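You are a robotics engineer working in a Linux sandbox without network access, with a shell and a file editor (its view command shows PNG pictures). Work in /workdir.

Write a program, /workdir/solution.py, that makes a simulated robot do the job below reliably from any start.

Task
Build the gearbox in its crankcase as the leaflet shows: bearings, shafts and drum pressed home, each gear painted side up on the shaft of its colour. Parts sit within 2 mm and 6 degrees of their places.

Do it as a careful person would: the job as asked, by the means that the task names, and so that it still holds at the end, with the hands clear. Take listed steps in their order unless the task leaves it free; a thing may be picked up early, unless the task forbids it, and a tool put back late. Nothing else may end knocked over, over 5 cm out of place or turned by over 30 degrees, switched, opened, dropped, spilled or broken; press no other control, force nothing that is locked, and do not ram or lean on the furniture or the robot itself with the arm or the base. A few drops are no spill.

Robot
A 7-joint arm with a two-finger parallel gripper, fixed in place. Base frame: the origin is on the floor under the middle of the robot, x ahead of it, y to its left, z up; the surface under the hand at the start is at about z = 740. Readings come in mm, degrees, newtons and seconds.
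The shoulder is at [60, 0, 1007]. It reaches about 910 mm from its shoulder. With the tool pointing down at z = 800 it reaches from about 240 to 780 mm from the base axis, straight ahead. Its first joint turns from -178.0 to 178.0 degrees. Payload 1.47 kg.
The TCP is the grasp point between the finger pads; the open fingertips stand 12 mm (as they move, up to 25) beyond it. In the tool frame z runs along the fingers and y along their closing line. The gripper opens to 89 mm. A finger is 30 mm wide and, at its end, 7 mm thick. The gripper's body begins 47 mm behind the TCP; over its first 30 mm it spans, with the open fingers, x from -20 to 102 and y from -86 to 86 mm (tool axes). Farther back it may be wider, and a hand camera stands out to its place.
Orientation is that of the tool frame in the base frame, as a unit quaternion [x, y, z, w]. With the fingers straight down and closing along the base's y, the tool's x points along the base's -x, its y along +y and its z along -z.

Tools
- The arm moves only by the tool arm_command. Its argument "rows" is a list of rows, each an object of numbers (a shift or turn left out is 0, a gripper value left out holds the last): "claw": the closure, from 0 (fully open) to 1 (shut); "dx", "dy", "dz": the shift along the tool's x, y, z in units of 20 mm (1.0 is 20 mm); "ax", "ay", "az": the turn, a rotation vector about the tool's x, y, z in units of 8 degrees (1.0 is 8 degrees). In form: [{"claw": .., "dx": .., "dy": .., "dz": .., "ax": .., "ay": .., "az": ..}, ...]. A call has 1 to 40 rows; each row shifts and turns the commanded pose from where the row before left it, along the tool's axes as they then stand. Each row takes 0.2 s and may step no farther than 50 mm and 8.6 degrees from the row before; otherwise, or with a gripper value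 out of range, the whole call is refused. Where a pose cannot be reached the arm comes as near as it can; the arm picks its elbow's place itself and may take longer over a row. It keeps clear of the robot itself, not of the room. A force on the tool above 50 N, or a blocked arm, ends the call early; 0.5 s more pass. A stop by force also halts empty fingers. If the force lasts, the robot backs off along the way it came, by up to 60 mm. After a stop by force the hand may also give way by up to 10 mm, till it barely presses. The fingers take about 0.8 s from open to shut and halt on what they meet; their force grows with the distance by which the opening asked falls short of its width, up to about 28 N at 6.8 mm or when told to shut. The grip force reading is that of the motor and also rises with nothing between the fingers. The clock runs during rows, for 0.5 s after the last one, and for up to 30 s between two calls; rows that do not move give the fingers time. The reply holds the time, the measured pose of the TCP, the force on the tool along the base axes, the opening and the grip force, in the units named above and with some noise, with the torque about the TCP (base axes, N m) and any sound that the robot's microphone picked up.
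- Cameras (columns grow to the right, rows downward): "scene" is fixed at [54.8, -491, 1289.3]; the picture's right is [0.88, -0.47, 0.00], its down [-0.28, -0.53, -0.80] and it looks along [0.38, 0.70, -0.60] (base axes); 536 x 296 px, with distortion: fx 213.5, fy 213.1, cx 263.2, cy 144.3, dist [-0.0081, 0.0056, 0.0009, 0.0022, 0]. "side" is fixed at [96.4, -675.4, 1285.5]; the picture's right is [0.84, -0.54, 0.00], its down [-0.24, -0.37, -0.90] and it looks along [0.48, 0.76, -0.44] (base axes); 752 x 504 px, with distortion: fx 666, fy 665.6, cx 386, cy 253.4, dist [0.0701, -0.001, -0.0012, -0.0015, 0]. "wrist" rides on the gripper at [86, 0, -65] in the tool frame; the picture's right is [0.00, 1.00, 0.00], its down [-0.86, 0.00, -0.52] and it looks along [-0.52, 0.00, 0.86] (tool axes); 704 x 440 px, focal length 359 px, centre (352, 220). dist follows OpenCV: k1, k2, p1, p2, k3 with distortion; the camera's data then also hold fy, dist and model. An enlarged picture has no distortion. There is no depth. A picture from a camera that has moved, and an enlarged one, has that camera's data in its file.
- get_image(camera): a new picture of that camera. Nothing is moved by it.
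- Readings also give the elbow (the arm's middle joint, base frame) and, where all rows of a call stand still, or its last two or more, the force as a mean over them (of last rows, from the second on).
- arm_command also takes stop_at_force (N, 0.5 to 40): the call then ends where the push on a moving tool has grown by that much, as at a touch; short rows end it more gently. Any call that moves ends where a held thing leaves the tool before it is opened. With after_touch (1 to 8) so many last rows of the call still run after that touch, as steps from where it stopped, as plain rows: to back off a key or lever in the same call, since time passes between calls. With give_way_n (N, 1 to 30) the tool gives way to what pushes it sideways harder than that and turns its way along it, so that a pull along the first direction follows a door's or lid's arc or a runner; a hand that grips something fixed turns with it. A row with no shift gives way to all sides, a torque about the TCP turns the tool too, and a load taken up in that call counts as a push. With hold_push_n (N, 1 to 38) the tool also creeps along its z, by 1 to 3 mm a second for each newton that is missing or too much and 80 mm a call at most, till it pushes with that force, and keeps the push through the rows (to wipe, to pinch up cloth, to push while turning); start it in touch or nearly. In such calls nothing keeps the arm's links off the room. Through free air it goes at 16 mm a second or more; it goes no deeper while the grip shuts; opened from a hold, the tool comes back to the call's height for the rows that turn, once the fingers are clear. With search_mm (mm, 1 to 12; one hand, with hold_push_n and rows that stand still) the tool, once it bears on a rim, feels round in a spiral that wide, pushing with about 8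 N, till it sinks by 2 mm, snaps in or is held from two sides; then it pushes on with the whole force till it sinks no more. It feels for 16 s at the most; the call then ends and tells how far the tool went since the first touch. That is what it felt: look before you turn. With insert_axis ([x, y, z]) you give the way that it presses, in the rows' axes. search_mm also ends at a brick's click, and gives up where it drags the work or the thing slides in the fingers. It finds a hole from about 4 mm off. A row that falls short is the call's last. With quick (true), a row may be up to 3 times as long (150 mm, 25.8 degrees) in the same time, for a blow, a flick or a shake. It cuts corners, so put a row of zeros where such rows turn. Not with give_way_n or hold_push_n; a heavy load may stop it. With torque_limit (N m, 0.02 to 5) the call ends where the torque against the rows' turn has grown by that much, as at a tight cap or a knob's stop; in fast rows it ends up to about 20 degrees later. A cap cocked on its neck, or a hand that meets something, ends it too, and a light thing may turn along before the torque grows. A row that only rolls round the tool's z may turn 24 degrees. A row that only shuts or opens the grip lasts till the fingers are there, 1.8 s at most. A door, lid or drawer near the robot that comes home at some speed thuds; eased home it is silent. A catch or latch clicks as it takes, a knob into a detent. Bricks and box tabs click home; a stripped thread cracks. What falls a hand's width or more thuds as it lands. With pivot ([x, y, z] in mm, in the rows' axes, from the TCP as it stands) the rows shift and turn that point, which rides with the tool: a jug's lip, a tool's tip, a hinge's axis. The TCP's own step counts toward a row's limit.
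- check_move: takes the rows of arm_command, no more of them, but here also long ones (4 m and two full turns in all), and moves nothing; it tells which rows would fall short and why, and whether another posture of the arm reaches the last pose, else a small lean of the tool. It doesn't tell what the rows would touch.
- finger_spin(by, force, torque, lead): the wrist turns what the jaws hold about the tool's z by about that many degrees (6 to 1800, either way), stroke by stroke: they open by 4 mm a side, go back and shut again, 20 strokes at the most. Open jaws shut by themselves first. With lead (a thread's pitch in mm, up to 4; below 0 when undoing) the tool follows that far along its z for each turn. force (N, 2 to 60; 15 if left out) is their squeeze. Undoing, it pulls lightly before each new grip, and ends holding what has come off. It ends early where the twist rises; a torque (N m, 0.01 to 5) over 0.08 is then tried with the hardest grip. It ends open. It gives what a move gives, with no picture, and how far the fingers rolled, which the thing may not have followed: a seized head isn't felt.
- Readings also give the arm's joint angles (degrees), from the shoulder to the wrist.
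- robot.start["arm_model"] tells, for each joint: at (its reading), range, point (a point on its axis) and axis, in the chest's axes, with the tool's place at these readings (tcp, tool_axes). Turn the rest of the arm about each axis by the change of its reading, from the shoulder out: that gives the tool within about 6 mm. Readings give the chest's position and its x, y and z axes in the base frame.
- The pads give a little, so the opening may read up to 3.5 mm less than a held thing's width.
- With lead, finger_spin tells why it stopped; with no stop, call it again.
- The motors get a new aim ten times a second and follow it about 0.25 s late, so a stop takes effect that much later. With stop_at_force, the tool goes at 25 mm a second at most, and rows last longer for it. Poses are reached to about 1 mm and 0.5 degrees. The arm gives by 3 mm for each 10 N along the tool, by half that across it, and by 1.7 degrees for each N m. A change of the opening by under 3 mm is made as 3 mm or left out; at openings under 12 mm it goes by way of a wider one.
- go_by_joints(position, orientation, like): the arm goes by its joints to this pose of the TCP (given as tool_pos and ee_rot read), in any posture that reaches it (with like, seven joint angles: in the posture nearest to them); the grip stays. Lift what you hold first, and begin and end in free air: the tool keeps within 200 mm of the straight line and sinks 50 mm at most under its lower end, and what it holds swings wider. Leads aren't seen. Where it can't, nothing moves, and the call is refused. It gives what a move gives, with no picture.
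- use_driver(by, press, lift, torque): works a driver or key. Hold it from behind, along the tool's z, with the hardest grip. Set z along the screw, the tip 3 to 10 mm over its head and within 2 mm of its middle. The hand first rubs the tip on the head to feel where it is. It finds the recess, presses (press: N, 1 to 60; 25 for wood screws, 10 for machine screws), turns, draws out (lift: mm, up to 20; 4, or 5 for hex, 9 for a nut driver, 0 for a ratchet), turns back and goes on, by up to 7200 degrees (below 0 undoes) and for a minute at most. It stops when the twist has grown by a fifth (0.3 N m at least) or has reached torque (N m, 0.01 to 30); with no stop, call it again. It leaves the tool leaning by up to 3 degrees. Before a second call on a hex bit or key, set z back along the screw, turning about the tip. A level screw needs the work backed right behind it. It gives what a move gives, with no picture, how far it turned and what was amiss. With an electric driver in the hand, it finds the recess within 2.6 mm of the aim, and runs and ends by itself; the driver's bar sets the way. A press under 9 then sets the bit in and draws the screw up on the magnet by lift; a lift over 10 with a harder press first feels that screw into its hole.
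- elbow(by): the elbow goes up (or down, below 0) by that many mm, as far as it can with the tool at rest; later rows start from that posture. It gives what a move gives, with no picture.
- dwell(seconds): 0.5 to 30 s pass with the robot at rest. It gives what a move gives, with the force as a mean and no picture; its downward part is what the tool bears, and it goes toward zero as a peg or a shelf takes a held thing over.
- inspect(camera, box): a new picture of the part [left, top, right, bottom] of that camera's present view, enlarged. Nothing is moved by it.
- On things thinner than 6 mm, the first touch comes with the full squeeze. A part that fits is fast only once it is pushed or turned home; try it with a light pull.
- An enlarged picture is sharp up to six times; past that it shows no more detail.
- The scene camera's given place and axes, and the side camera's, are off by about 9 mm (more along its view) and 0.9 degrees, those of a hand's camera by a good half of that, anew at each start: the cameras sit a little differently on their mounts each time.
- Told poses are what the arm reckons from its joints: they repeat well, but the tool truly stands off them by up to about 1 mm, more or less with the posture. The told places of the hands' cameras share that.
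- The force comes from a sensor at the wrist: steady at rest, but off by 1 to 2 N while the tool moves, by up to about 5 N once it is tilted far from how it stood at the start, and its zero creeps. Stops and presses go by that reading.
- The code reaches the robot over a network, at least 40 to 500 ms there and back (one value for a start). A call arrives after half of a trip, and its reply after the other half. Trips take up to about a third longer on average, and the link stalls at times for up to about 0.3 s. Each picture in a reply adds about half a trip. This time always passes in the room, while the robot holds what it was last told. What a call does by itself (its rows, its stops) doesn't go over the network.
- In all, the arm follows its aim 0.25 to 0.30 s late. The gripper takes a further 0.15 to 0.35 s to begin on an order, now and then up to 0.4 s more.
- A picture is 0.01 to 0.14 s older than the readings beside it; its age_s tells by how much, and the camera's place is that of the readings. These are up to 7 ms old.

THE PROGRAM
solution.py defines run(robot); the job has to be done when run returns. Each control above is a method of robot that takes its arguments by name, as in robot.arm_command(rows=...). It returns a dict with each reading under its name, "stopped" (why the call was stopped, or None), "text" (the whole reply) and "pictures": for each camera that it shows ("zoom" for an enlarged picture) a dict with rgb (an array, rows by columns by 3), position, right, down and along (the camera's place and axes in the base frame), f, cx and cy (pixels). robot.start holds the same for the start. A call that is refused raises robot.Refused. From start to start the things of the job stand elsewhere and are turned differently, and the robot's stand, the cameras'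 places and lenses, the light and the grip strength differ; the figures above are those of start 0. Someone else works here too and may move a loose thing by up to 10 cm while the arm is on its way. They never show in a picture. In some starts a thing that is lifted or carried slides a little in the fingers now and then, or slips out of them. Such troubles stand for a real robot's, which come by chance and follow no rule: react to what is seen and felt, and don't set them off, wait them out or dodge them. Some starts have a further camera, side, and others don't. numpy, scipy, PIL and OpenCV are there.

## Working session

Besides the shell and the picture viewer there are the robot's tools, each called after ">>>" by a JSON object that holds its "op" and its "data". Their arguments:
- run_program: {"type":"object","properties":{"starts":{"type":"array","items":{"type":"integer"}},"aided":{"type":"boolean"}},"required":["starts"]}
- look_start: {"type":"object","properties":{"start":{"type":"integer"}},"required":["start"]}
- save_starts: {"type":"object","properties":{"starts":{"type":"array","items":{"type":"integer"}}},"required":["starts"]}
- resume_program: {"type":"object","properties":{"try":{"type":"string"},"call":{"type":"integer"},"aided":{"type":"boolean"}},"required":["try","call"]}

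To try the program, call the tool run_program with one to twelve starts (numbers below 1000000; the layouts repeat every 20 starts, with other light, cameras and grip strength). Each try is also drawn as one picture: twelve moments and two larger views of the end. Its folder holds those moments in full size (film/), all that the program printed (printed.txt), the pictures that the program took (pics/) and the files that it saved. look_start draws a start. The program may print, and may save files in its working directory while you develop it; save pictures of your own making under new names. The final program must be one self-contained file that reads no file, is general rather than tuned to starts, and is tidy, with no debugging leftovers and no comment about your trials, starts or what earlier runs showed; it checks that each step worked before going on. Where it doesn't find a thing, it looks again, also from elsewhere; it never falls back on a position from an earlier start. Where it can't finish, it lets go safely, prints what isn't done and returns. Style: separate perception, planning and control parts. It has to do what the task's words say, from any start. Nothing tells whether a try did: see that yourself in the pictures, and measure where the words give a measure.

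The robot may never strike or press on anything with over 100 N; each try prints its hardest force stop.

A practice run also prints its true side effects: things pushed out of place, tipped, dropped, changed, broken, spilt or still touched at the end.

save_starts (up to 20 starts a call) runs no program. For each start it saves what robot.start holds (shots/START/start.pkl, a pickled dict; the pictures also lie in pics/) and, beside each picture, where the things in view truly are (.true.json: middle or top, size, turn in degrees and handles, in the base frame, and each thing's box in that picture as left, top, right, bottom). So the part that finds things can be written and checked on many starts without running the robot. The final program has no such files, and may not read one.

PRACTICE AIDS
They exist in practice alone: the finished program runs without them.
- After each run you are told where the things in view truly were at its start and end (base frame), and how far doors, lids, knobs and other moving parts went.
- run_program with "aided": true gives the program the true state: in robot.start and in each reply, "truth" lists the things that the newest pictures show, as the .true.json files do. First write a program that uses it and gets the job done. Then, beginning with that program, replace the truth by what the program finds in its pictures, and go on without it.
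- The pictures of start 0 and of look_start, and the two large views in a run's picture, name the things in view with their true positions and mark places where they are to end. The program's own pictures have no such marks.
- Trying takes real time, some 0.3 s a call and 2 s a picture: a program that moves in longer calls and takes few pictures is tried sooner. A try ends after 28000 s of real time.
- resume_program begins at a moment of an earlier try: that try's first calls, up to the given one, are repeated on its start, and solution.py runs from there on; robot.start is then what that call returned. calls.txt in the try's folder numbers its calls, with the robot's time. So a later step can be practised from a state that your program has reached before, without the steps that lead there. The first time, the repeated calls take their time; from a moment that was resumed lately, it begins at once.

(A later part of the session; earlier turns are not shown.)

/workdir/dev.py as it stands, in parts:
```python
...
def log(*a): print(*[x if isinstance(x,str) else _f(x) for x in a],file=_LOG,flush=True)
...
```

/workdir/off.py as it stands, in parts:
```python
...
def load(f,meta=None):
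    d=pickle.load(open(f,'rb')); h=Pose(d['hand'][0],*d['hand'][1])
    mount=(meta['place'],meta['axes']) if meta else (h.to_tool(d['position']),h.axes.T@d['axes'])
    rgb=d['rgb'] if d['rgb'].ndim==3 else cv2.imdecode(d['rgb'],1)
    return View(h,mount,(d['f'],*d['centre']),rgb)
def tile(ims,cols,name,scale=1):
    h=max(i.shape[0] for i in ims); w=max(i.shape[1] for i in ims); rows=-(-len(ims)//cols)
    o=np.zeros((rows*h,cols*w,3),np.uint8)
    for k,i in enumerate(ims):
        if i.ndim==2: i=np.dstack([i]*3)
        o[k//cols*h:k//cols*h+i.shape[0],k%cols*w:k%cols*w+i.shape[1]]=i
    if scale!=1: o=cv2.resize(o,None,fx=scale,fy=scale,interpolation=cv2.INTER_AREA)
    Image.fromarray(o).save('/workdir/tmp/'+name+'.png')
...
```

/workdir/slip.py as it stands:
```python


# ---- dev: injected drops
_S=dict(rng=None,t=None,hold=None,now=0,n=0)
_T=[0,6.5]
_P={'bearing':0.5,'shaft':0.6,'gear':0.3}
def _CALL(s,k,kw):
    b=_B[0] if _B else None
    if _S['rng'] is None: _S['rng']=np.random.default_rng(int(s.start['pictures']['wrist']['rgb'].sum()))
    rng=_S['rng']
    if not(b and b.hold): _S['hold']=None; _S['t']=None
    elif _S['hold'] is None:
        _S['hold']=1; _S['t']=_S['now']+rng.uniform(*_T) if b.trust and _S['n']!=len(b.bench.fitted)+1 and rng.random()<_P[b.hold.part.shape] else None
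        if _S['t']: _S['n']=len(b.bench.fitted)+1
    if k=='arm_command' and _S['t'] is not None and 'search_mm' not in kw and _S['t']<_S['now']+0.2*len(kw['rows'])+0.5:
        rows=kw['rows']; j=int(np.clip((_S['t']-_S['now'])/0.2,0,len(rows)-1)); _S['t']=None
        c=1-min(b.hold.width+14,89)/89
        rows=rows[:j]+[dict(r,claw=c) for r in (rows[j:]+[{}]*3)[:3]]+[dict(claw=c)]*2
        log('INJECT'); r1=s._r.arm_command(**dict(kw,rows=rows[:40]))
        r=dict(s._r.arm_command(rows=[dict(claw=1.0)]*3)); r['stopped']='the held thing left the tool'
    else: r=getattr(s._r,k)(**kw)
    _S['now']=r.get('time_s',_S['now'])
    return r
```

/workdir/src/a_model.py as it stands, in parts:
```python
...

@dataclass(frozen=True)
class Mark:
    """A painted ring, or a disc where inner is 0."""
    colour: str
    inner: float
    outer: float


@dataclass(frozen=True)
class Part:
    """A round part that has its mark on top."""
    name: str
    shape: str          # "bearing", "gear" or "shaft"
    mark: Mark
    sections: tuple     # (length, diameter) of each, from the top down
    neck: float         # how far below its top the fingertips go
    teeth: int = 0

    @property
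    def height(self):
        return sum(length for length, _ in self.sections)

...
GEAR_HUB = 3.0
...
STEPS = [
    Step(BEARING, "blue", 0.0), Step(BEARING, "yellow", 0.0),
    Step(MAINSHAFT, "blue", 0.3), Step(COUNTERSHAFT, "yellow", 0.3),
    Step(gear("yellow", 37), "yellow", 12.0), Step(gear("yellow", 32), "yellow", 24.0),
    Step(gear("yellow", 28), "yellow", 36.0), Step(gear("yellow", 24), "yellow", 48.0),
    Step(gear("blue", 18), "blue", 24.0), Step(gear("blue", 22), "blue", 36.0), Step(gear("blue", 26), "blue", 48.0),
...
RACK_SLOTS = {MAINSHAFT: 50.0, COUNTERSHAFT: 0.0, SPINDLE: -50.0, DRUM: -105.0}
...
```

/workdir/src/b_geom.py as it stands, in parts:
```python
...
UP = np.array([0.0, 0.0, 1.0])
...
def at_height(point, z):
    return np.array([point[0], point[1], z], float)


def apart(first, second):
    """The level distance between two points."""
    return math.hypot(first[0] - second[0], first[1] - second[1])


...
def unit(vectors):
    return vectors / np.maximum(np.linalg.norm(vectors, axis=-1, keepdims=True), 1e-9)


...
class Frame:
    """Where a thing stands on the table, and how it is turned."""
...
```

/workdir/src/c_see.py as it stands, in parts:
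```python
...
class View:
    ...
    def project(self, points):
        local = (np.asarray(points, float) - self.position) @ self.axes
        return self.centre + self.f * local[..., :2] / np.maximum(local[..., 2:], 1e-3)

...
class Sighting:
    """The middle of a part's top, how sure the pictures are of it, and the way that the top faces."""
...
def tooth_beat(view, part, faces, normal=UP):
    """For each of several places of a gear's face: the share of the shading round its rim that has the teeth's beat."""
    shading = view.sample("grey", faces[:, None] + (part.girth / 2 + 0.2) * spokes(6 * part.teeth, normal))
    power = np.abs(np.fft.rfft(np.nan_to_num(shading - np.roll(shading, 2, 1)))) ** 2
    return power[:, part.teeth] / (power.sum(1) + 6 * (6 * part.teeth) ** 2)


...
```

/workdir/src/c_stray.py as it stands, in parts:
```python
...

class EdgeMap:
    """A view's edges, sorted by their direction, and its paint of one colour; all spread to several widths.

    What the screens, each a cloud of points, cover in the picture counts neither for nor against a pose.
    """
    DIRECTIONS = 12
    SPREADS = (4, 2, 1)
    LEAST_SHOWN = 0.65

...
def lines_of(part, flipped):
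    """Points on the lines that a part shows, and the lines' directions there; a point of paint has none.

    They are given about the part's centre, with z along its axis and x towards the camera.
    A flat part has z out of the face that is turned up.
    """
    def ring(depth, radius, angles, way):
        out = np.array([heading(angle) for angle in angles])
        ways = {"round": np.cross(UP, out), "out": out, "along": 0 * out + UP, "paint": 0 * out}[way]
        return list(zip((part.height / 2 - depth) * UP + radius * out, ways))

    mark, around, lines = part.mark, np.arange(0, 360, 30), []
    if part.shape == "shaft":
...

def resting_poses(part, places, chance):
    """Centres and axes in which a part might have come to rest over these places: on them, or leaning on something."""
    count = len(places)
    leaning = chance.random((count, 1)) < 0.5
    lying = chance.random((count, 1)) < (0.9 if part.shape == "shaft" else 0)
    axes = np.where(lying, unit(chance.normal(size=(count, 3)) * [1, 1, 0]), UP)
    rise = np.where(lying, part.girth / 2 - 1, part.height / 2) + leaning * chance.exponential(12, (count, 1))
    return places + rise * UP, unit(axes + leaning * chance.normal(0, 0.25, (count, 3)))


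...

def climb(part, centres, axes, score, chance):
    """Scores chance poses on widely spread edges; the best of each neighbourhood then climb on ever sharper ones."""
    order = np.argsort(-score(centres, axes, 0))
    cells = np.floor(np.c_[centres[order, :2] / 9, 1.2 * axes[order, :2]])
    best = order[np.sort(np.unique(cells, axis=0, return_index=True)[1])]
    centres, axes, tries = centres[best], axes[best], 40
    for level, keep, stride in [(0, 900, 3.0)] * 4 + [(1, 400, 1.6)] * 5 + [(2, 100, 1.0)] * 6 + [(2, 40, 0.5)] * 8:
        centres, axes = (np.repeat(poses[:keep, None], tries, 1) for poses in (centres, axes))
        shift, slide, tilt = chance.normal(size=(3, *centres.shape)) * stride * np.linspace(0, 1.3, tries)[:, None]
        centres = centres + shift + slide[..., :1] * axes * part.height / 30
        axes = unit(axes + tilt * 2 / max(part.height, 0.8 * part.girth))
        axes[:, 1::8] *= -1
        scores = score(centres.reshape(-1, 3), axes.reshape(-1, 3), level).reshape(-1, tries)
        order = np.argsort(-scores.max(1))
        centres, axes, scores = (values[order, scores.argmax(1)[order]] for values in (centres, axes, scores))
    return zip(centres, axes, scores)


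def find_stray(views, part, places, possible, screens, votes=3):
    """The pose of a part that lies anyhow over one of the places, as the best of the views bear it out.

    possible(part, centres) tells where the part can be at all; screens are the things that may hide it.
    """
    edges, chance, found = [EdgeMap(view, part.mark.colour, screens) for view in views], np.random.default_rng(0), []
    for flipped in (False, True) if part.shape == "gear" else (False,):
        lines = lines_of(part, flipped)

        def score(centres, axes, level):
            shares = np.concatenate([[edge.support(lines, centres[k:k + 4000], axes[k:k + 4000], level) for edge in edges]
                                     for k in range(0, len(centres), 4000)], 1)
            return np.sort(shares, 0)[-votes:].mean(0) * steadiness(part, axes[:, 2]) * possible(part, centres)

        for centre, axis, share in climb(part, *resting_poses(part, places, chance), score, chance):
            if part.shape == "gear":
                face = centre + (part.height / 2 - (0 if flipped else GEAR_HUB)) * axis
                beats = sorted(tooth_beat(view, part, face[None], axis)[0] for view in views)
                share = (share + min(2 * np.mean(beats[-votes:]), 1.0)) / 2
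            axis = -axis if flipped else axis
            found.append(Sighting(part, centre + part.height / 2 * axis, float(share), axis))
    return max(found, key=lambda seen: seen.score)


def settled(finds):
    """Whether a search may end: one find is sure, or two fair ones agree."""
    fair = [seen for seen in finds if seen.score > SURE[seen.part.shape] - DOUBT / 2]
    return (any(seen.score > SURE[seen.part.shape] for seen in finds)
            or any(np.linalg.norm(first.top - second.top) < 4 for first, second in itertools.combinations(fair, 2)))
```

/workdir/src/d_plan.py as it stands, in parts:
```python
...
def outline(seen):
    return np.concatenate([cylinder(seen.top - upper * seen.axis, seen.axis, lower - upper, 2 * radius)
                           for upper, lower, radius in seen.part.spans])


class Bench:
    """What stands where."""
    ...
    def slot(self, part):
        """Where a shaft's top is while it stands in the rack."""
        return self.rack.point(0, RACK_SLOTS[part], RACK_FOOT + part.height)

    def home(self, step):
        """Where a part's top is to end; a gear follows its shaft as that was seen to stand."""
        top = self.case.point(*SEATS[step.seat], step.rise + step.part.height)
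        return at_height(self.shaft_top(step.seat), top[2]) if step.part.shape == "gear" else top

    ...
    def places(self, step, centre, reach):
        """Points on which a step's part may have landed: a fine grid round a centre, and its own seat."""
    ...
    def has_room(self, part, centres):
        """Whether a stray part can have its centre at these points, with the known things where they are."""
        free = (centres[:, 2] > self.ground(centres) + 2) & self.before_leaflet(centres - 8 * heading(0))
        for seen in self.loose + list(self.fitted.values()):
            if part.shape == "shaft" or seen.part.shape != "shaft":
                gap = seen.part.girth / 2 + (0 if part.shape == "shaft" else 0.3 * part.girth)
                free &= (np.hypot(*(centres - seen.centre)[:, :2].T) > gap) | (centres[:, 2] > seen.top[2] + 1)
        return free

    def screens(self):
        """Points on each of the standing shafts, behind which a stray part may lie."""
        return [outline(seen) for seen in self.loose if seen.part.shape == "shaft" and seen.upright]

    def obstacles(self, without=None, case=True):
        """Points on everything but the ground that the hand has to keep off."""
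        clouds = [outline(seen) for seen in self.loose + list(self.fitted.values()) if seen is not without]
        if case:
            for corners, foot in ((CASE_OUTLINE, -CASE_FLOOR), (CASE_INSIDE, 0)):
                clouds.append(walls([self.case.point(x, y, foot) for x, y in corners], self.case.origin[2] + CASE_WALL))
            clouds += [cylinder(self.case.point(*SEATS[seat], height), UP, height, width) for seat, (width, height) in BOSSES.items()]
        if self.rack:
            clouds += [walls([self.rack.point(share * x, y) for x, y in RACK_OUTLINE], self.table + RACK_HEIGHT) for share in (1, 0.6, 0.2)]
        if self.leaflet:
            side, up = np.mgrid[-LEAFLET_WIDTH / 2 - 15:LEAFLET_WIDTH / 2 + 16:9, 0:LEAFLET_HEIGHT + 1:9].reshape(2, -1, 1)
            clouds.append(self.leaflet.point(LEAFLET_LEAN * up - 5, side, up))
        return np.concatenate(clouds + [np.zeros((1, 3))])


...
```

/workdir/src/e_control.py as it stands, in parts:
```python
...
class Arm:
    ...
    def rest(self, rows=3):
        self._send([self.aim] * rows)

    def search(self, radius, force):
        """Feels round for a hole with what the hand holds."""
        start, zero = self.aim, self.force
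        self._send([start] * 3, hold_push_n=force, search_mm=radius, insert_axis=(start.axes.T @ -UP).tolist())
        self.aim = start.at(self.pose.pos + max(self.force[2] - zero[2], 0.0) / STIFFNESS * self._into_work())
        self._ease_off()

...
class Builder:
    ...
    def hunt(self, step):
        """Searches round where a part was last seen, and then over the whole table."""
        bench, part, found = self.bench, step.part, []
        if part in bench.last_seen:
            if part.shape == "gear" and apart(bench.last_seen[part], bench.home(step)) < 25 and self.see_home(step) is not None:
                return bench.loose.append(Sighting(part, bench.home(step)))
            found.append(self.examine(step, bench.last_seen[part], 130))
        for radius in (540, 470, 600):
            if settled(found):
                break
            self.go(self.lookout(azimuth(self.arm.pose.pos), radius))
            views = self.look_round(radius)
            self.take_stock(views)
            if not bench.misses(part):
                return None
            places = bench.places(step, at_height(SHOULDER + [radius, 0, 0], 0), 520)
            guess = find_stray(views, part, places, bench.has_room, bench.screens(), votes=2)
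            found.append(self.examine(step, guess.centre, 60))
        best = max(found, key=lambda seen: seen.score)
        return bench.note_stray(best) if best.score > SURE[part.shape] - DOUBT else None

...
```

>>> {"op": "run_program", "data": {"starts": [145,146,147,148,149,150]}}

```text
start 145: the program ran to its end; ended at 3244 s after 1101 calls; force stops 0; side effects: none; picture: runs/027_start145/film.png
truly, at the start (base frame, mm): biggest yellow-ringed gear middle [682.0, 309.0, 746.0], turned -108.0 degrees; big yellow-ringed gear middle [513.0, 129.0, 746.0], turned -99.0 degrees; small yellow-ringed gear middle [740.0, 204.0, 746.0], turned -78.0 degrees; smallest yellow-ringed gear middle [659.0, 389.0, 746.0], turned -121.0 degrees; small blue-ringed gear middle [787.0, -91.0, 746.0], turned -54.0 degrees; medium blue-ringed gear middle [520.0, 298.0, 746.0], turned -115.0 degrees; big blue-ringed gear middle [672.0, -108.0, 746.0], turned -102.0 degrees; red-ringed gear middle [558.0, -269.0, 746.0], turned -99.0 degrees; gearbox bearing middle [463.0, -49.0, 745.0], turned -90.0 degrees; gearbox bearing middle [515.0, -93.0, 745.0], turned -77.0 degrees; mainshaft middle [740.0, -140.0, 793.0], turned -90.0 degrees; countershaft middle [740.0, -190.0, 787.0], turned -90.0 degrees; kick-start spindle middle [740.0, -240.0, 778.0], turned -90.0 degrees; shift drum middle [740.0, -295.0, 782.0], turned -90.0 degrees
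truly, at the end (base frame, mm): biggest yellow-ringed gear middle [682.0, 309.0, 746.0], turned -108.0 degrees; big yellow-ringed gear middle [513.0, 129.0, 746.0], turned -99.0 degrees; small yellow-ringed gear middle [740.0, 204.0, 746.0], turned -78.0 degrees; smallest yellow-ringed gear middle [659.0, 389.0, 746.0], turned -121.0 degrees; small blue-ringed gear middle [787.0, -91.0, 746.0], turned -54.0 degrees; medium blue-ringed gear middle [520.0, 298.0, 746.0], turned -115.0 degrees; big blue-ringed gear middle [672.0, -108.0, 746.0], turned -102.0 degrees; red-ringed gear middle [558.0, -269.0, 746.0], turned -99.0 degrees; gearbox bearing middle [612.0, 14.0, 801.0], turned -38.0 degrees; gearbox bearing middle [635.0, 75.0, 790.0], turned -64.0 degrees; mainshaft middle [740.0, -140.0, 793.0], turned -90.0 degrees; countershaft middle [740.0, -190.0, 787.0], turned -90.0 degrees; kick-start spindle middle [740.0, -240.0, 778.0], turned -90.0 degrees; shift drum middle [740.0, -295.0, 782.0], turned -90.0 degrees
Trying again: a move ended early (the held thing left the tool).
Trying again: a move ended early (the held thing left the tool).
Trying again: the bearing did not come up in the fingers.
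Trying again: the bearing did not come up in the fingers.
Trying again: the bearing did not come up in the fingers.
Trying again: the bearing did not come up in the fingers.
Trying again: the bearing did not come up in the fingers.
Trying again: the bearing did not come up in the fingers.
Trying again: the bearing did not come up in the fingers.
Trying again: the bearing left the fingers.
Trying again: the bearing did not come up in the fingers.
Trying again: the bearing did not come up in the fingers.
Trying again: the bearing did not come up in the fingers.
Stopped: . Not fitted: bearing, mainshaft, countershaft, yellow gear with 37 teeth, yellow gear with 32 teeth, yellow gear with 28 teeth, yellow gear with 24 teeth, blue gear with 18 teeth, blue gear with 22 teeth, blue gear with 26 teeth, kick-start spindle, red gear with 20 teeth, shift drum.
1344, in go
    arm.move(*path)
    ~~~~~~~~^^^^^^^
  File "solution.py", line 1247, in move
    self._follow(poses, step, rest)
    ~~~~~~~~~~~~^^^^^^^^^^^^^^^^^^^
  File "solution.py", line 1239, in _follow
    self._send(path[first:first + 40])
    ~~~~~~~~~~^^^^^^^^^^^^^^^^^^^^^^^^
  File "solution.py", line 1223, in _send
    self._read(self.robot.arm_command(rows=rows, **options), path[-1].yaw)
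               ~~~~~~~~~~~~~~~~~~~~~~^^^^^^^^^^^^^^^^^^^^^^
  File "solution.py", line 1793, in f
    s.n+=1; assert s.n<1100; r=_CALL(s,k,kw); s.last=r
                   ^^^^^^^^
AssertionError

start 146: the program ran to its end; ended at 990 s after 441 calls; force stops 0; side effects: none; picture: runs/027_start146/film.png
truly, at the start (base frame, mm): biggest yellow-ringed gear middle [679.0, 343.0, 746.0], turned -74.0 degrees; big yellow-ringed gear middle [547.0, 187.0, 746.0], turned -115.0 degrees; small yellow-ringed gear middle [675.0, 259.0, 746.0], turned -122.0 degrees; smallest yellow-ringed gear middle [557.0, 422.0, 746.0], turned -104.0 degrees; small blue-ringed gear middle [606.0, -209.0, 746.0], turned -95.0 degrees; medium blue-ringed gear middle [536.0, 336.0, 746.0], turned -74.0 degrees; big blue-ringed gear middle [659.0, -149.0, 746.0], turned -78.0 degrees; red-ringed gear middle [499.0, -286.0, 746.0], turned -64.0 degrees; gearbox bearing middle [584.0, -121.0, 745.0], turned -130.0 degrees; gearbox bearing middle [496.0, -120.0, 745.0], turned -56.0 degrees; mainshaft middle [740.0, -140.0, 793.0], turned -90.0 degrees; countershaft middle [740.0, -190.0, 787.0], turned -90.0 degrees; kick-start spindle middle [740.0, -240.0, 778.0], turned -90.0 degrees; shift drum middle [740.0, -295.0, 782.0], turned -90.0 degrees
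truly, at the end (base frame, mm): biggest yellow-ringed gear middle [635.0, 37.0, 803.0], turned -61.0 degrees; big yellow-ringed gear middle [635.0, 37.0, 815.0], turned -104.0 degrees; small yellow-ringed gear middle [635.0, 37.0, 827.0], turned -123.0 degrees; smallest yellow-ringed gear middle [635.0, 37.0, 839.0], turned -115.0 degrees; small blue-ringed gear middle [635.0, 75.0, 815.0], turned -96.0 degrees; medium blue-ringed gear middle [635.0, 75.0, 827.0], turned -82.0 degrees; big blue-ringed gear middle [635.0, 75.0, 839.0], turned -75.0 degrees; red-ringed gear middle [635.0, -6.0, 803.0], turned -69.0 degrees; gearbox bearing middle [635.0, 75.0, 790.0], turned -131.0 degrees; gearbox bearing middle [635.0, 37.0, 790.0], turned -52.0 degrees; mainshaft middle [635.0, 75.0, 834.0], turned -90.0 degrees; countershaft middle [635.0, 37.0, 828.0], turned -132.0 degrees; kick-start spindle middle [635.0, -6.0, 819.0], turned -143.0 degrees; shift drum middle [643.0, 121.0, 823.0], turned 24.0 degrees
Trying again: a move ended early (the held thing left the tool).
Trying again: a move ended early (the held thing left the tool).
Trying again: a move ended early (the held thing left the tool).
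Trying again: a move ended early (the held thing left the tool).
Trying again: a move ended early (the held thing left the tool).
Trying again: a move ended early (the held thing left the tool).
Trying again: a move ended early (the held thing left the tool).
The gearbox is built.

start 147: the program ran to its end; ended at 3273 s after 1104 calls; force stops 0; side effects: none; picture: runs/027_start147/film.png
truly, at the start (base frame, mm): biggest yellow-ringed gear middle [672.0, 332.0, 746.0], turned -94.0 degrees; big yellow-ringed gear middle [499.0, 117.0, 746.0], turned -52.0 degrees; small yellow-ringed gear middle [620.0, 250.0, 746.0], turned -86.0 degrees; smallest yellow-ringed gear middle [472.0, 407.0, 746.0], turned -87.0 degrees; small blue-ringed gear middle [560.0, -116.0, 746.0], turned -110.0 degrees; medium blue-ringed gear middle [601.0, 349.0, 746.0], turned -63.0 degrees; big blue-ringed gear middle [666.0, -104.0, 746.0], turned -111.0 degrees; red-ringed gear middle [533.0, -202.0, 746.0], turned -59.0 degrees; gearbox bearing middle [521.0, -51.0, 745.0], turned -119.0 degrees; gearbox bearing middle [607.0, -170.0, 745.0], turned -82.0 degrees; mainshaft middle [740.0, -140.0, 793.0], turned -90.0 degrees; countershaft middle [740.0, -190.0, 787.0], turned -90.0 degrees; kick-start spindle middle [740.0, -240.0, 778.0], turned -90.0 degrees; shift drum middle [740.0, -295.0, 782.0], turned -90.0 degrees
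truly, at the end (base frame, mm): biggest yellow-ringed gear middle [635.0, 38.0, 803.0], turned -86.0 degrees; big yellow-ringed gear middle [635.0, 38.0, 815.0], turned -87.0 degrees; small yellow-ringed gear middle [635.0, 38.0, 827.0], turned -85.0 degrees; smallest yellow-ringed gear middle [465.0, 146.0, 758.0], turned -175.0 degrees; small blue-ringed gear middle [560.0, -116.0, 746.0], turned -110.0 degrees; medium blue-ringed gear middle [601.0, 349.0, 746.0], turned -63.0 degrees; big blue-ringed gear middle [633.0, -81.0, 746.0], turned -107.0 degrees; red-ringed gear middle [533.0, -202.0, 746.0], turned -59.0 degrees; gearbox bearing middle [635.0, 75.0, 790.0], turned -103.0 degrees; gearbox bearing middle [635.0, 37.0, 790.0], turned -83.0 degrees; mainshaft middle [635.0, 75.0, 834.0], turned -84.0 degrees; countershaft middle [635.0, 37.0, 828.0], turned -126.0 degrees; kick-start spindle middle [740.0, -240.0, 778.0], turned -90.0 degrees; shift drum middle [740.0, -295.0, 782.0], turned -90.0 degrees; leaflet middle [889.0, 158.0, 873.0], turned -78.0 degrees
Trying again: a move ended early (the held thing left the tool).
Trying again: a move ended early (the held thing left the tool).
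Trying again: a move ended early (the held thing left the tool).
Trying again: the mainshaft cannot be made out in the fingers.
Trying again: a move ended early (the held thing left the tool).
Trying again: a move ended early (the held thing left the tool).
Trying again: the yellow gear with 24 teeth did not come up in the fingers.
Trying again: the yellow gear with 24 teeth did not come up in the fingers.
Trying again: the yellow gear with 24 teeth did not come up in the fingers.
Trying again: the yellow gear with 24 teeth did not come up in the fingers.
Trying again: the yellow gear with 24 teeth did not come up in the fingers.
Trying again: the yellow gear with 24 teeth did not come up in the fingers.
Trying again: the yellow gear with 24 teeth did not come up in the fingers.
Trying again: the yellow gear with 24 teeth did not come up in the fingers.
Trying again: the yellow gear with 24 teeth did not come up in the fingers.
Stopped: . Not fitted: yellow gear with 24 teeth, blue gear with 18 teeth, blue gear with 22 teeth, blue gear with 26 teeth, kick-start spindle, red gear with 20 teeth, shift drum.
1344, in go
    arm.move(*path)
    ~~~~~~~~^^^^^^^
  File "solution.py", line 1247, in move
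    self._follow(poses, step, rest)
    ~~~~~~~~~~~~^^^^^^^^^^^^^^^^^^^
  File "solution.py", line 1239, in _follow
    self._send(path[first:first + 40])
    ~~~~~~~~~~^^^^^^^^^^^^^^^^^^^^^^^^
  File "solution.py", line 1223, in _send
    self._read(self.robot.arm_command(rows=rows, **options), path[-1].yaw)
               ~~~~~~~~~~~~~~~~~~~~~~^^^^^^^^^^^^^^^^^^^^^^
  File "solution.py", line 1793, in f
    s.n+=1; assert s.n<1100; r=_CALL(s,k,kw); s.last=r
                   ^^^^^^^^
AssertionError

start 148: the program ran to its end; ended at 1151 s after 496 calls; force stops 0; side effects: none; picture: runs/027_start148/film.png
truly, at the start (base frame, mm): biggest yellow-ringed gear middle [688.0, 347.0, 746.0], turned -113.0 degrees; big yellow-ringed gear middle [502.0, 163.0, 746.0], turned -88.0 degrees; small yellow-ringed gear middle [625.0, 235.0, 746.0], turned -122.0 degrees; smallest yellow-ringed gear middle [600.0, 416.0, 746.0], turned -82.0 degrees; small blue-ringed gear middle [666.0, -210.0, 746.0], turned -66.0 degrees; medium blue-ringed gear middle [548.0, 229.0, 746.0], turned -61.0 degrees; big blue-ringed gear middle [677.0, -145.0, 746.0], turned -108.0 degrees; red-ringed gear middle [593.0, -268.0, 746.0], turned -96.0 degrees; gearbox bearing middle [614.0, -132.0, 745.0], turned -87.0 degrees; gearbox bearing middle [501.0, -120.0, 745.0], turned -118.0 degrees; mainshaft middle [740.0, -140.0, 793.0], turned -90.0 degrees; countershaft middle [740.0, -190.0, 787.0], turned -90.0 degrees; kick-start spindle middle [740.0, -240.0, 778.0], turned -90.0 degrees; shift drum middle [740.0, -295.0, 782.0], turned -90.0 degrees
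truly, at the end (base frame, mm): biggest yellow-ringed gear middle [635.0, 37.0, 803.0], turned -104.0 degrees; big yellow-ringed gear middle [635.0, 38.0, 815.0], turned -95.0 degrees; small yellow-ringed gear middle [635.0, 38.0, 827.0], turned -122.0 degrees; smallest yellow-ringed gear middle [635.0, 37.0, 839.0], turned -79.0 degrees; small blue-ringed gear middle [635.0, 75.0, 815.0], turned -74.0 degrees; medium blue-ringed gear middle [635.0, 75.0, 827.0], turned -72.0 degrees; big blue-ringed gear middle [635.0, 75.0, 839.0], turned -48.0 degrees; red-ringed gear middle [635.0, -5.0, 803.0], turned -96.0 degrees; gearbox bearing middle [635.0, 37.0, 790.0], turned -85.0 degrees; gearbox bearing middle [635.0, 75.0, 790.0], turned -118.0 degrees; mainshaft middle [635.0, 75.0, 834.0], turned -80.0 degrees; countershaft middle [635.0, 37.0, 828.0], turned -108.0 degrees; kick-start spindle middle [635.0, -5.0, 819.0], turned -163.0 degrees; shift drum middle [643.0, 121.0, 823.0], turned -121.0 degrees
Trying again: a move ended early (the held thing left the tool).
Trying again: a move ended early (the held thing left the tool).
Trying again: a move ended early (the held thing left the tool).
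Trying again: the mainshaft cannot be made out in the fingers.
Trying again: a move ended early (the held thing left the tool).
Trying again: the countershaft cannot be made out in the fingers.
Trying again: a move ended early (the held thing left the tool).
Trying again: a move ended early (the held thing left the tool).
Trying again: a move ended early (the held thing left the tool).
Trying again: a move ended early (the held thing left the tool).
Trying again: the kick-start spindle cannot be made out in the fingers.
Trying again: a move ended early (the held thing left the tool).
The gearbox is built.

start 149: the program ran to its end; ended at 1169 s after 526 calls; force stops 0; side effects: none; picture: runs/027_start149/film.png
truly, at the start (base frame, mm): biggest yellow-ringed gear middle [812.0, 293.0, 746.0], turned -91.0 degrees; big yellow-ringed gear middle [579.0, 211.0, 746.0], turned -69.0 degrees; small yellow-ringed gear middle [757.0, 110.0, 746.0], turned -62.0 degrees; smallest yellow-ringed gear middle [651.0, 298.0, 746.0], turned -98.0 degrees; small blue-ringed gear middle [585.0, -119.0, 746.0], turned -104.0 degrees; medium blue-ringed gear middle [704.0, 209.0, 746.0], turned -51.0 degrees; big blue-ringed gear middle [673.0, -143.0, 746.0], turned -97.0 degrees; red-ringed gear middle [532.0, -244.0, 746.0], turned -91.0 degrees; gearbox bearing middle [522.0, -118.0, 745.0], turned -73.0 degrees; gearbox bearing middle [604.0, -181.0, 745.0], turned -107.0 degrees; mainshaft middle [740.0, -140.0, 793.0], turned -90.0 degrees; countershaft middle [740.0, -190.0, 787.0], turned -90.0 degrees; kick-start spindle middle [740.0, -240.0, 778.0], turned -90.0 degrees; shift drum middle [740.0, -295.0, 782.0], turned -90.0 degrees
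truly, at the end (base frame, mm): biggest yellow-ringed gear middle [635.0, 37.0, 803.0], turned -13.0 degrees; big yellow-ringed gear middle [635.0, 38.0, 815.0], turned -6.0 degrees; small yellow-ringed gear middle [635.0, 37.0, 827.0], turned -1.0 degrees; smallest yellow-ringed gear middle [635.0, 37.0, 839.0], turned -98.0 degrees; small blue-ringed gear middle [635.0, 75.0, 815.0], turned -95.0 degrees; medium blue-ringed gear middle [635.0, 75.0, 827.0], turned -30.0 degrees; big blue-ringed gear middle [635.0, 75.0, 839.0], turned -43.0 degrees; red-ringed gear middle [635.0, -5.0, 803.0], turned -91.0 degrees; gearbox bearing middle [635.0, 37.0, 790.0], turned -74.0 degrees; gearbox bearing middle [635.0, 75.0, 790.0], turned -104.0 degrees; mainshaft middle [635.0, 75.0, 834.0], turned -81.0 degrees; countershaft middle [635.0, 37.0, 828.0], turned -119.0 degrees; kick-start spindle middle [635.0, -6.0, 819.0], turned -110.0 degrees; shift drum middle [643.0, 121.0, 823.0], turned -99.0 degrees
Trying again: a move ended early (the held thing left the tool).
Trying again: a move ended early (the held thing left the tool).
Trying again: the mainshaft cannot be made out in the fingers.
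Trying again: a move ended early (the held thing left the tool).
Trying again: a move ended early (stopped in row 6: the held thing left the tool).
Trying again: the yellow gear with 32 teeth is no longer where it was seen.
Trying again: a move ended early (the held thing left the tool).
Trying again: a move ended early (the held thing left the tool).
Trying again: a move ended early (the held thing left the tool).
Trying again: a move ended early (the held thing left the tool).
The gearbox is built.

start 150: the program ran to its end; ended at 1307 s after 561 calls; force stops 0; side effects: none; picture: runs/027_start150/film.png
truly, at the start (base frame, mm): biggest yellow-ringed gear middle [763.0, 345.0, 746.0], turned -88.0 degrees; big yellow-ringed gear middle [519.0, 197.0, 746.0], turned -101.0 degrees; small yellow-ringed gear middle [685.0, 230.0, 746.0], turned -113.0 degrees; smallest yellow-ringed gear middle [645.0, 422.0, 746.0], turned -93.0 degrees; small blue-ringed gear middle [686.0, -216.0, 746.0], turned -96.0 degrees; medium blue-ringed gear middle [539.0, 288.0, 746.0], turned -87.0 degrees; big blue-ringed gear middle [533.0, -8.0, 746.0], turned -59.0 degrees; red-ringed gear middle [506.0, -238.0, 746.0], turned -75.0 degrees; gearbox bearing middle [489.0, -129.0, 745.0], turned -58.0 degrees; gearbox bearing middle [564.0, -140.0, 745.0], turned -69.0 degrees; mainshaft middle [740.0, -140.0, 793.0], turned -90.0 degrees; countershaft middle [740.0, -190.0, 787.0], turned -90.0 degrees; kick-start spindle middle [740.0, -240.0, 778.0], turned -90.0 degrees; shift drum middle [740.0, -295.0, 782.0], turned -90.0 degrees
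truly, at the end (base frame, mm): biggest yellow-ringed gear middle [635.0, 37.0, 803.0], turned -43.0 degrees; big yellow-ringed gear middle [635.0, 37.0, 815.0], turned -104.0 degrees; small yellow-ringed gear middle [635.0, 37.0, 827.0], turned -112.0 degrees; smallest yellow-ringed gear middle [635.0, 37.0, 839.0], turned -136.0 degrees; small blue-ringed gear middle [635.0, 75.0, 815.0], turned -15.0 degrees; medium blue-ringed gear middle [635.0, 75.0, 827.0], turned -105.0 degrees; big blue-ringed gear middle [635.0, 75.0, 839.0], turned 1.0 degrees; red-ringed gear middle [635.0, -6.0, 803.0], turned -75.0 degrees; gearbox bearing middle [635.0, 75.0, 790.0], turned -58.0 degrees; gearbox bearing middle [635.0, 37.0, 790.0], turned -4.0 degrees; mainshaft middle [635.0, 75.0, 834.0], turned -79.0 degrees; countershaft middle [635.0, 37.0, 828.0], turned -120.0 degrees; kick-start spindle middle [635.0, -6.0, 819.0], turned -139.0 degrees; shift drum middle [643.0, 121.0, 823.0], turned -117.0 degrees
Trying again: a move ended early (the held thing left the tool).
Trying again: a move ended early (the held thing left the tool).
Trying again: a move ended early (the held thing left the tool).
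Trying again: a move fell short.
Trying again: the yellow gear with 32 teeth did not come up in the fingers.
Trying again: the yellow gear with 32 teeth did not come up in the fingers.
Trying again: a move ended early (the held thing left the tool).
Trying again: the yellow gear with 24 teeth did not come up in the fingers.
Trying again: a move ended early (stopped in row 7: the held thing left the tool).
Trying again: a move ended early (the held thing left the tool).
Trying again: a move ended early (the held thing left the tool).
Trying again: a move ended early (the held thing left the tool).
The gearbox is built.
```

```bash
cd /workdir; ./sum.sh runs/027_start145 runs/027_start147 | grep -v "^   steps" | sed 's/!.*did not come up in/!NC/; s/TS X[^T]*TS//g' | cut -c1-420; grep "^> grip" runs/027_start145/log.txt | sed -n 4,9p | cut -c1-150;  grep "^> grip" runs/027_start147/log.txt | grep yellow24 | sed -n 1,5p | cut -c1-150
cat > t10.py <<'E'
exec(open('off.py').read())
ims=[]
for d,c in (('runs/027_start145',[612,14,801]),('runs/027_start147',[465,146,758])):
  fs=sorted(glob.glob(d+'/v*_examine.pkl'),key=os.path.getmtime); c=np.array(c); k=0
  for f in fs[::-1]:
    v=load(f); p=v.project(c).astype(int)
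    if not(70<p[0]<630 and 60<p[1]<380): continue
    ims.append(v.rgb[p[1]-60:p[1]+60,p[0]-65:p[0]+65]); k+=1
    if k==4: break
tile(ims,4,'a',1.7)
E
python3 t10.py
```

```text
== runs/027_start145
   bearing>blue  INJ !a move ended early (held thing left tool) HUNT X[634,74,790] 0.94 snap@30.7
   bearing>yellow  INJ !NC  HUNT X[634,77,796] 0.72 ax[-0.01,-0.24,0.97]  X[635,77,796] 0.71 ax[-0.03,-0.11,0.99] TS X[634,76,7
== runs/027_start147
   bearing>blue  INJ !a move ended early (held thing left tool) HUNT X[634,77,790] 0.94 snap@36.2
   bearing>yellow  INJ !a move ended early (held thing left tool) HUNT X[634,39,789] 0.94 ax[-0.08,0.03,1.0] snap@15.5
   mainshaft>blue  INJ !a move ended early (held thing left tool) !mainshaft cannot be made out in  PARK snap@16.8
   yellow37>yellow  INJ !a move ended early (held thing left tool) HUNT NOTHOME X[769,58,745] 0.83 ax[0.02,0.0,-1.0] RESCUE p-180.0 PARK p-147.0 p-57.0
   yellow24>yellow  INJ !NC  HUNT X[666,-101,752] 0.48 ax[-0.21,0.41,-0.89]  X[235,59,799] 0.24 ax[0.66,0.01,-0.7
> grip  S(bearing [635.1,75.2,796.1] 0.72 ax[0.0,0.17,0.99]) G(P[636.1,75.6,815.9][289.7,-0.0,-3.3] o42 c2.8) 28 6
> grip  S(bearing [635.5,75.2,796.1] 0.72 ax[0.16,-0.1,0.98]) G(P[634.6,78.1,815.7][310.3,8.0,-3.4] o42 c2.4) 28 6
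> grip  S(bearing [634.9,77.0,796.1] 0.73) G(P[635.7,86.0,815.9][85.0,-0.0,0.0] o42 c2.5) 28 6
> grip  S(bearing [635.6,75.0,796.1] 0.73 ax[-0.41,-0.01,0.91]) G(P[635.4,76.2,815.9][189.4,-0.0,3.6] o42 c1.8) 28 6
> grip  S(bearing [635.1,76.8,796.1] 0.73) G(P[635.1,76.8,815.9][245.0,-0.0,0.0] o42 c2.2) 28 6
> grip  S(bearing [634.9,76.9,796.1] 0.73) G(P[632.6,85.6,815.9][285.0,-0.0,0.0] o42 c1.8) 28 6
> grip  S(yellow24 [469.9,408.2,745.7] 1.01) G(P[469.9,408.2,766.3][90.0,0.0,0.0] o46 c25.0) 18.00 2
> grip  S(yellow24 [668.1,-102.7,752.8] 0.56 ax[0.16,-0.05,-0.99]) G(P[667.9,-102.2,773.8][169.6,0.0,1.3] o46 c3.8) 28 6
> grip  S(yellow24 [668.6,-100.9,752.8] 0.53 ax[-0.0,-0.0,-1.0]) G(P[668.6,-100.9,773.9][15.0,-0.0,0.0] o46 c3.8) 28 6
> grip  S(yellow24 [666.7,-103.7,752.8] 0.48 ax[-0.18,-0.1,0.98]) G(P[665.3,-106.6,770.6][151.1,-0.0,-10.1] o46 c3.8) 28 6
> grip  S(yellow24 [670.1,-95.8,752.8] 0.56 ax[-0.0,-0.0,-1.0]) G(P[662.7,-100.9,773.9][35.0,-0.0,0.0] o46 c3.7) 28 6
```

View /workdir/tmp/a.png

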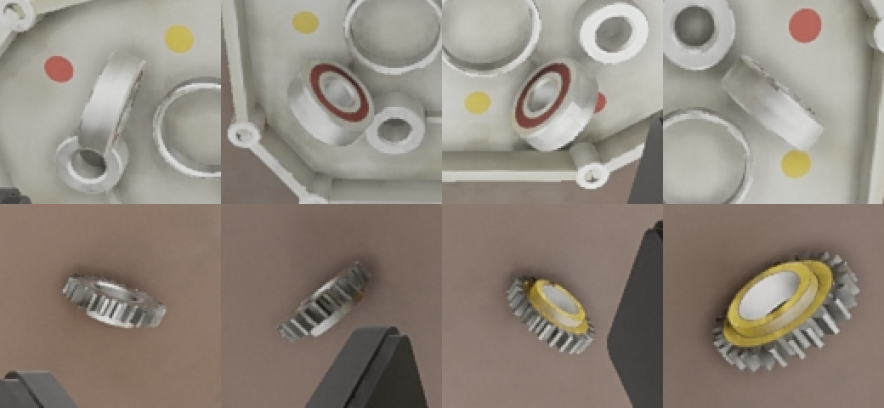

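```bash
cd /workdir && python3 - <<'E'
p='/workdir/src/c_stray.py'; s=open(p).read()
s=s.replace('''class EdgeMap:''','''@dataclass(frozen=True)
class Attitude:
    """A way in which a part comes to rest.

    A share of its poses lie on their side, the others have their top up (sign 1) or down (-1).
    The weights, by the upward share of its axis, favour the poses that need nothing to lean on.
    """
    on_side: float
    sign: int
    ups: tuple
    weights: tuple


TOPPLED = Attitude(0.9, 1, (-0.9, -0.5, -0.3, 0.3, 0.5, 0.95, 0.99), (0.7, 0.85, 1, 1, 0.85, 0.85, 1))
TOP_UP = Attitude(0, 1, (0.25, 0.35, 0.85), (0, 0.7, 1))
TOP_DOWN = Attitude(0, -1, (-0.85, -0.35, -0.25), (1, 0.7, 0))
ON_EDGE = Attitude(1, 1, (-0.45, -0.25, -0.1, 0.1, 0.25, 0.45), (0, 0.85, 1, 1, 0.85, 0))
ATTITUDES = {"shaft": (TOPPLED,), "bearing": (TOP_UP, ON_EDGE), "gear": (TOP_UP, TOP_DOWN, ON_EDGE)}


class EdgeMap:''',1)
s=s.replace('''    A flat part has z out of the face that is turned up.''','''    A flat part has z out of the face that is seen: its top, or its underside if flipped.''')
a=s.index('def resting_poses'); b=s.index('def climb')
s=s[:a]+'''def resting_poses(part, attitude, places, chance):
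    """Centres and axes in which a part might have come to rest over these places: on them, or leaning on something."""
    count = len(places)
    leaning = chance.random((count, 1)) < 0.5
    lying = chance.random((count, 1)) < attitude.on_side
    axes = np.where(lying, unit(chance.normal(size=(count, 3)) * [1, 1, 0]), attitude.sign * UP)
    rise = np.where(lying, part.girth / 2 - 1, part.height / 2) + leaning * chance.exponential(12, (count, 1))
    return places + rise * UP, unit(axes + leaning * chance.normal(0, 0.25, (count, 3)))


'''+s[b:]
a=s.index('    edges, chance, found ='); b=s.index('def settled')
s=s[:a]+'''    edges, chance, found = [EdgeMap(view, part.mark.colour, screens) for view in views], np.random.default_rng(0), []
    faces = lines_of(part, False), lines_of(part, part.shape == "gear")

    def support(edge, centres, axes, level):
        behind = (part.shape != "shaft") & (np.sum(axes * (edge.view.position - centres), 1) < 0)
        shares = np.zeros(len(centres))
        for lines, sign, chosen in zip(faces, (1, -1), (np.flatnonzero(~behind), np.flatnonzero(behind))):
            for first in range(0, len(chosen), 4000):
                batch = chosen[first:first + 4000]
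                shares[batch] = edge.support(lines, centres[batch], sign * axes[batch], level)
        return shares

    def beat(view, centre, axis):
        depth = GEAR_HUB if axis @ (view.position - centre) > 0 else part.height
        return tooth_beat(view, part, centre + (part.height / 2 - depth) * axis[None], axis)[0]

    for attitude in ATTITUDES[part.shape]:
        best = slice(-(2 if attitude is ON_EDGE else votes), None)      # few views face a part on its edge

        def score(centres, axes, level):
            shares = np.sort([support(edge, centres, axes, level) for edge in edges], 0)[best].mean(0)
            return shares * np.interp(axes[:, 2], attitude.ups, attitude.weights) * possible(part, centres)

        for centre, axis, share in climb(part, *resting_poses(part, attitude, places, chance), score, chance):
            if part.shape == "gear":
                share = (share + min(2 * np.mean(sorted(beat(view, centre, axis) for view in views)[best]), 1.0)) / 2
            found.append(Sighting(part, centre + part.height / 2 * axis, float(share), axis))
    return max(found, key=lambda seen: seen.score)


'''+s[b:]
open(p,'w').write(s)
p='/workdir/src/d_plan.py'; s=open(p).read()
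s=s.replace('''                free &= (np.hypot(*(centres - seen.centre)[:, :2].T) > gap) | (centres[:, 2] > seen.top[2] + 1)
''','''                distance = np.hypot(*(centres - seen.centre)[:, :2].T)
                free &= (distance > gap) | (centres[:, 2] > seen.top[2] + np.where(distance < 8, 4, 1))
''')
open(p,'w').write(s)
E
cat > t15.py <<'E'
exec(open('off.py').read())
from multiprocessing import Pool
import re
def groups(d):
    L=open(d+'/log.txt').read().split('\n'); out=[]; cur=None
    for l in L:
        if l.startswith('> hunt'): hunt=l
        m=re.match(r'> examine .*?\[(.*?)\] (\d+)',l)
        if m: cur=['ex',np.array(eval(m[1])),int(m[2]),[],hunt]; out.append(cur)
        m=re.match(r'\s+view (\d+) (\w+)',l)
        if m and m[2]=='examine': cur[3].append(int(m[1]))
        if m and m[2]=='hunt':
            if not cur or cur[0]!='wide' or len(cur[3])==6: cur=['wide',np.array([600,0,0.]),520,[],hunt]; out.append(cur)
            cur[3].append(int(m[1]))
    return out
def one(a):
    cv2.setNumThreads(1); d,step,true,g=a
    vs=[load([f for f in glob.glob(d+'/v*_*.pkl') if int(re.search(r'v(\d+)_',f)[1])==n][0]) for n in g[3]]
    b=Bench(Frame(np.array([602.3,37.3,785]),0)); b.rack=Frame(np.array([740,-190,740.]),0)
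    b.fitted={s:None for s in ()}
    for s in STEPS[:STEPS.index(step)]: b.fitted[s]=Sighting(s.part,b.home(s))
    b.loose=[Sighting(p,b.slot(p)) for p in RACK_SLOTS if all(s.part!=p for s in b.fitted)]
    if step is STEPS[7]: b.loose+=[Sighting(STEPS[k].part,np.array([*c,752.])) for k,c in ((8,(560,-116)),(9,(601,349)),(10,(666,-104)),(12,(533,-202)))]
    t0=time.time(); s=find_stray(vs,step.part,b.places(step,at_height(g[1],740),g[2]),b.has_room,b.screens(),votes=3 if g[0]=='ex' else 2)
    return g[0],g[1].round()[:2],g[2],(s.centre-true).round(),round(s.score,2),s.axis.round(2),round(time.time()-t0)
J=[]
for d,step,true,key in (('runs/027_start145',STEPS[1],[612,14,801],'>yellow'),('runs/027_start147',STEPS[7],[465,146,758],'yellow24')):
    G=[g for g in groups(d) if key in g[4] and ('bearing' in g[4])==(step is STEPS[1])]
    ex=[g for g in G if g[0]=='ex' and apart(g[1],true)<g[2]]; 
    J+=[(d,step,np.array(true),g) for g in ex[:2]+ex[-1:]+[g for g in G if g[0]=='wide'][:3]]
with Pool(2) as p:
    for o in p.map(one,J,1): print(*o)
E
timeout 570 python3 t15.py
```

```text
ex [634.  38.] 130 [-0.  0. -1.] 0.82 [ 0.62  0.78 -0.05] 20
ex [634.  69.] 60 [0. 1. 1.] 0.86 [-0.63 -0.77  0.08] 13
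ex [634.  69.] 60 [0. 1. 0.] 0.85 [-0.62 -0.78  0.07] 12
wide [600.   0.] 520 [21. 53. -3.] 0.93 [0.05 0.09 0.99] 54
wide [600.   0.] 520 [19. 54. -3.] 0.93 [0.08 0.14 0.99] 55
wide [600.   0.] 520 [23. 53. -3.] 0.91 [0.07 0.16 0.98] 57
wide [600.   0.] 520 [ 200. -250.  -13.] 0.74 [ 0.19 -0.12 -0.97] 76
wide [600.   0.] 520 [ 197. -248.   -9.] 0.52 [ 0.09  0.08 -0.99] 78
wide [600.   0.] 520 [236. -73.  51.] 0.48 [ 0.99 -0.01  0.11] 60
```

```bash
cd /workdir && python3 - <<'E'
p='/workdir/src/d_plan.py'; s=open(p).read()
a=s.index('    def screens'); b=s.index('    def obstacles')
s=s[:a]+'''    def screens(self, every=False):
        """Points on each shaft that stands loose, or on every known part: what may hide a stray part or pass for it."""
        known = self.loose + list(self.fitted.values()) if every else [seen for seen in self.loose if seen.part.shape == "shaft"]
        return [outline(seen) for seen in known]

'''+s[b:]
open(p,'w').write(s)
p='/workdir/src/e_control.py'; s=open(p).read()
s=s.replace('bench.screens(), votes=2','bench.screens(every=True), votes=2')
open(p,'w').write(s)
s=open('t15.py').read()
s=s.replace('if step is STEPS[7]','if step==STEPS[7]').replace("b.screens(),","b.screens(g[0]!='ex'),")
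s=s.replace("J+=[(d,step,np.array(true),g) for g in ex[:2]+ex[-1:]+","J+=[(d,step,np.array(true),g) for g in ex[:1]+")
s=s.replace("with Pool(2)","""d='runs/027_start147'; true=np.array([465,146,758]); ns=[]
for f in sorted(glob.glob(d+'/v*_examine.pkl'),key=os.path.getmtime)[::-1]:
    v=load(f); p=v.project(true)
    if 70<p[0]<630 and 60<p[1]<380: ns.append(int(re.search(r'v(\\d+)_',f)[1]))
    if len(ns)==4: break
J.append((d,STEPS[7],true,['ex',true+9.,60,ns]))
with Pool(2)""")
open('t15.py','w').write(s)
E
timeout 570 python3 t15.py
```

```text
ex [634.  38.] 130 [-0.  0. -1.] 0.82 [ 0.62  0.78 -0.05] 18
wide [600.   0.] 520 [ 71. 295. -56.] 0.86 [0.11 0.21 0.97] 50
wide [600.   0.] 520 [-101.  115.  -57.] 0.82 [0.49 0.14 0.86] 55
wide [600.   0.] 520 [ 70. 295. -56.] 0.84 [0.05 0.27 0.96] 51
wide [600.   0.] 520 [103. -72.  40.] 0.46 [-1.    0.01  0.1 ] 80
wide [600.   0.] 520 [-214.  -38.   32.] 0.47 [-0.75  0.    0.66] 79
wide [600.   0.] 520 [236. -56.  51.] 0.47 [0.99 0.   0.11] 55
ex [474. 155.] 60 [-1.  1.  1.] 0.45 [ 0.18 -0.98  0.02] 18
```

```bash
cd /workdir && cat > t16.py <<'E'
exec(open('t15.py').read().split('def one')[0])
d='runs/027_start147'; part=STEPS[7].part; c=np.array([464.6,146.5,758.5]); ax=unit(np.array([0.18,-0.98,0.0]))
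faces=lines_of(part,False),lines_of(part,True); ims=[]
for kind,n in (('examine',6),('hunt',18)):
  k=0
  for f in sorted(glob.glob(d+'/v*_%s.pkl'%kind),key=os.path.getmtime)[::-1 if kind=='examine' else 1][:n if kind=='hunt' else 99]:
    v=load(f); p=v.project(c).astype(int)
    if not(40<p[0]<660 and 40<p[1]<400): continue
    k+=1
    if k>n: break
    e=EdgeMap(v,'yellow',[]); face=ax@unit(v.position-c); sg=1 if face>0 else -1
    L=faces[sg<0]; sup=e.support(L,c[None],sg*ax[None],2)[0]
    bs=[tooth_beat(v,part,c+(6-dp)*ax[None],ax)[0] for dp in (3,7.5,12)]
    print(kind[:2],'dist %.0f facing %.2f sup %.2f beats'%(np.linalg.norm(v.position-c),face,sup),np.round(bs,2))
    ims.append(v.rgb[p[1]-40:p[1]+40,p[0]-40:p[0]+40])
tile(ims,7,'a',1.6)
E
python3 t16.py
```

```text
ex dist 398 facing 0.66 sup 0.45 beats [0.01 0.08 0.05]
ex dist 368 facing -0.36 sup 0.00 beats [0. 0. 0.]
ex dist 366 facing -0.63 sup 0.00 beats [0.01 0.01 0.  ]
ex dist 403 facing 0.66 sup 0.44 beats [0.01 0.13 0.06]
ex dist 424 facing -0.58 sup 0.44 beats [0.   0.03 0.14]
ex dist 406 facing 0.66 sup 0.52 beats [0.   0.11 0.04]
hu dist 369 facing -0.25 sup 0.49 beats [0.02 0.09 0.1 ]
hu dist 372 facing 0.21 sup 0.49 beats [0.02 0.07 0.04]
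hu dist 432 facing 0.57 sup 0.56 beats [0.02 0.02 0.03]
hu dist 413 facing 0.56 sup 0.59 beats [0.01 0.   0.03]
hu dist 356 facing 0.23 sup 0.39 beats [0.   0.05 0.05]
hu dist 350 facing -0.19 sup 0.48 beats [0.04 0.01 0.06]
hu dist 455 facing 0.57 sup 0.05 beats [0.01 0.   0.  ]
hu dist 395 facing 0.18 sup 0.39 beats [0.   0.05 0.03]
hu dist 393 facing -0.30 sup 0.47 beats [0.04 0.07 0.14]
```

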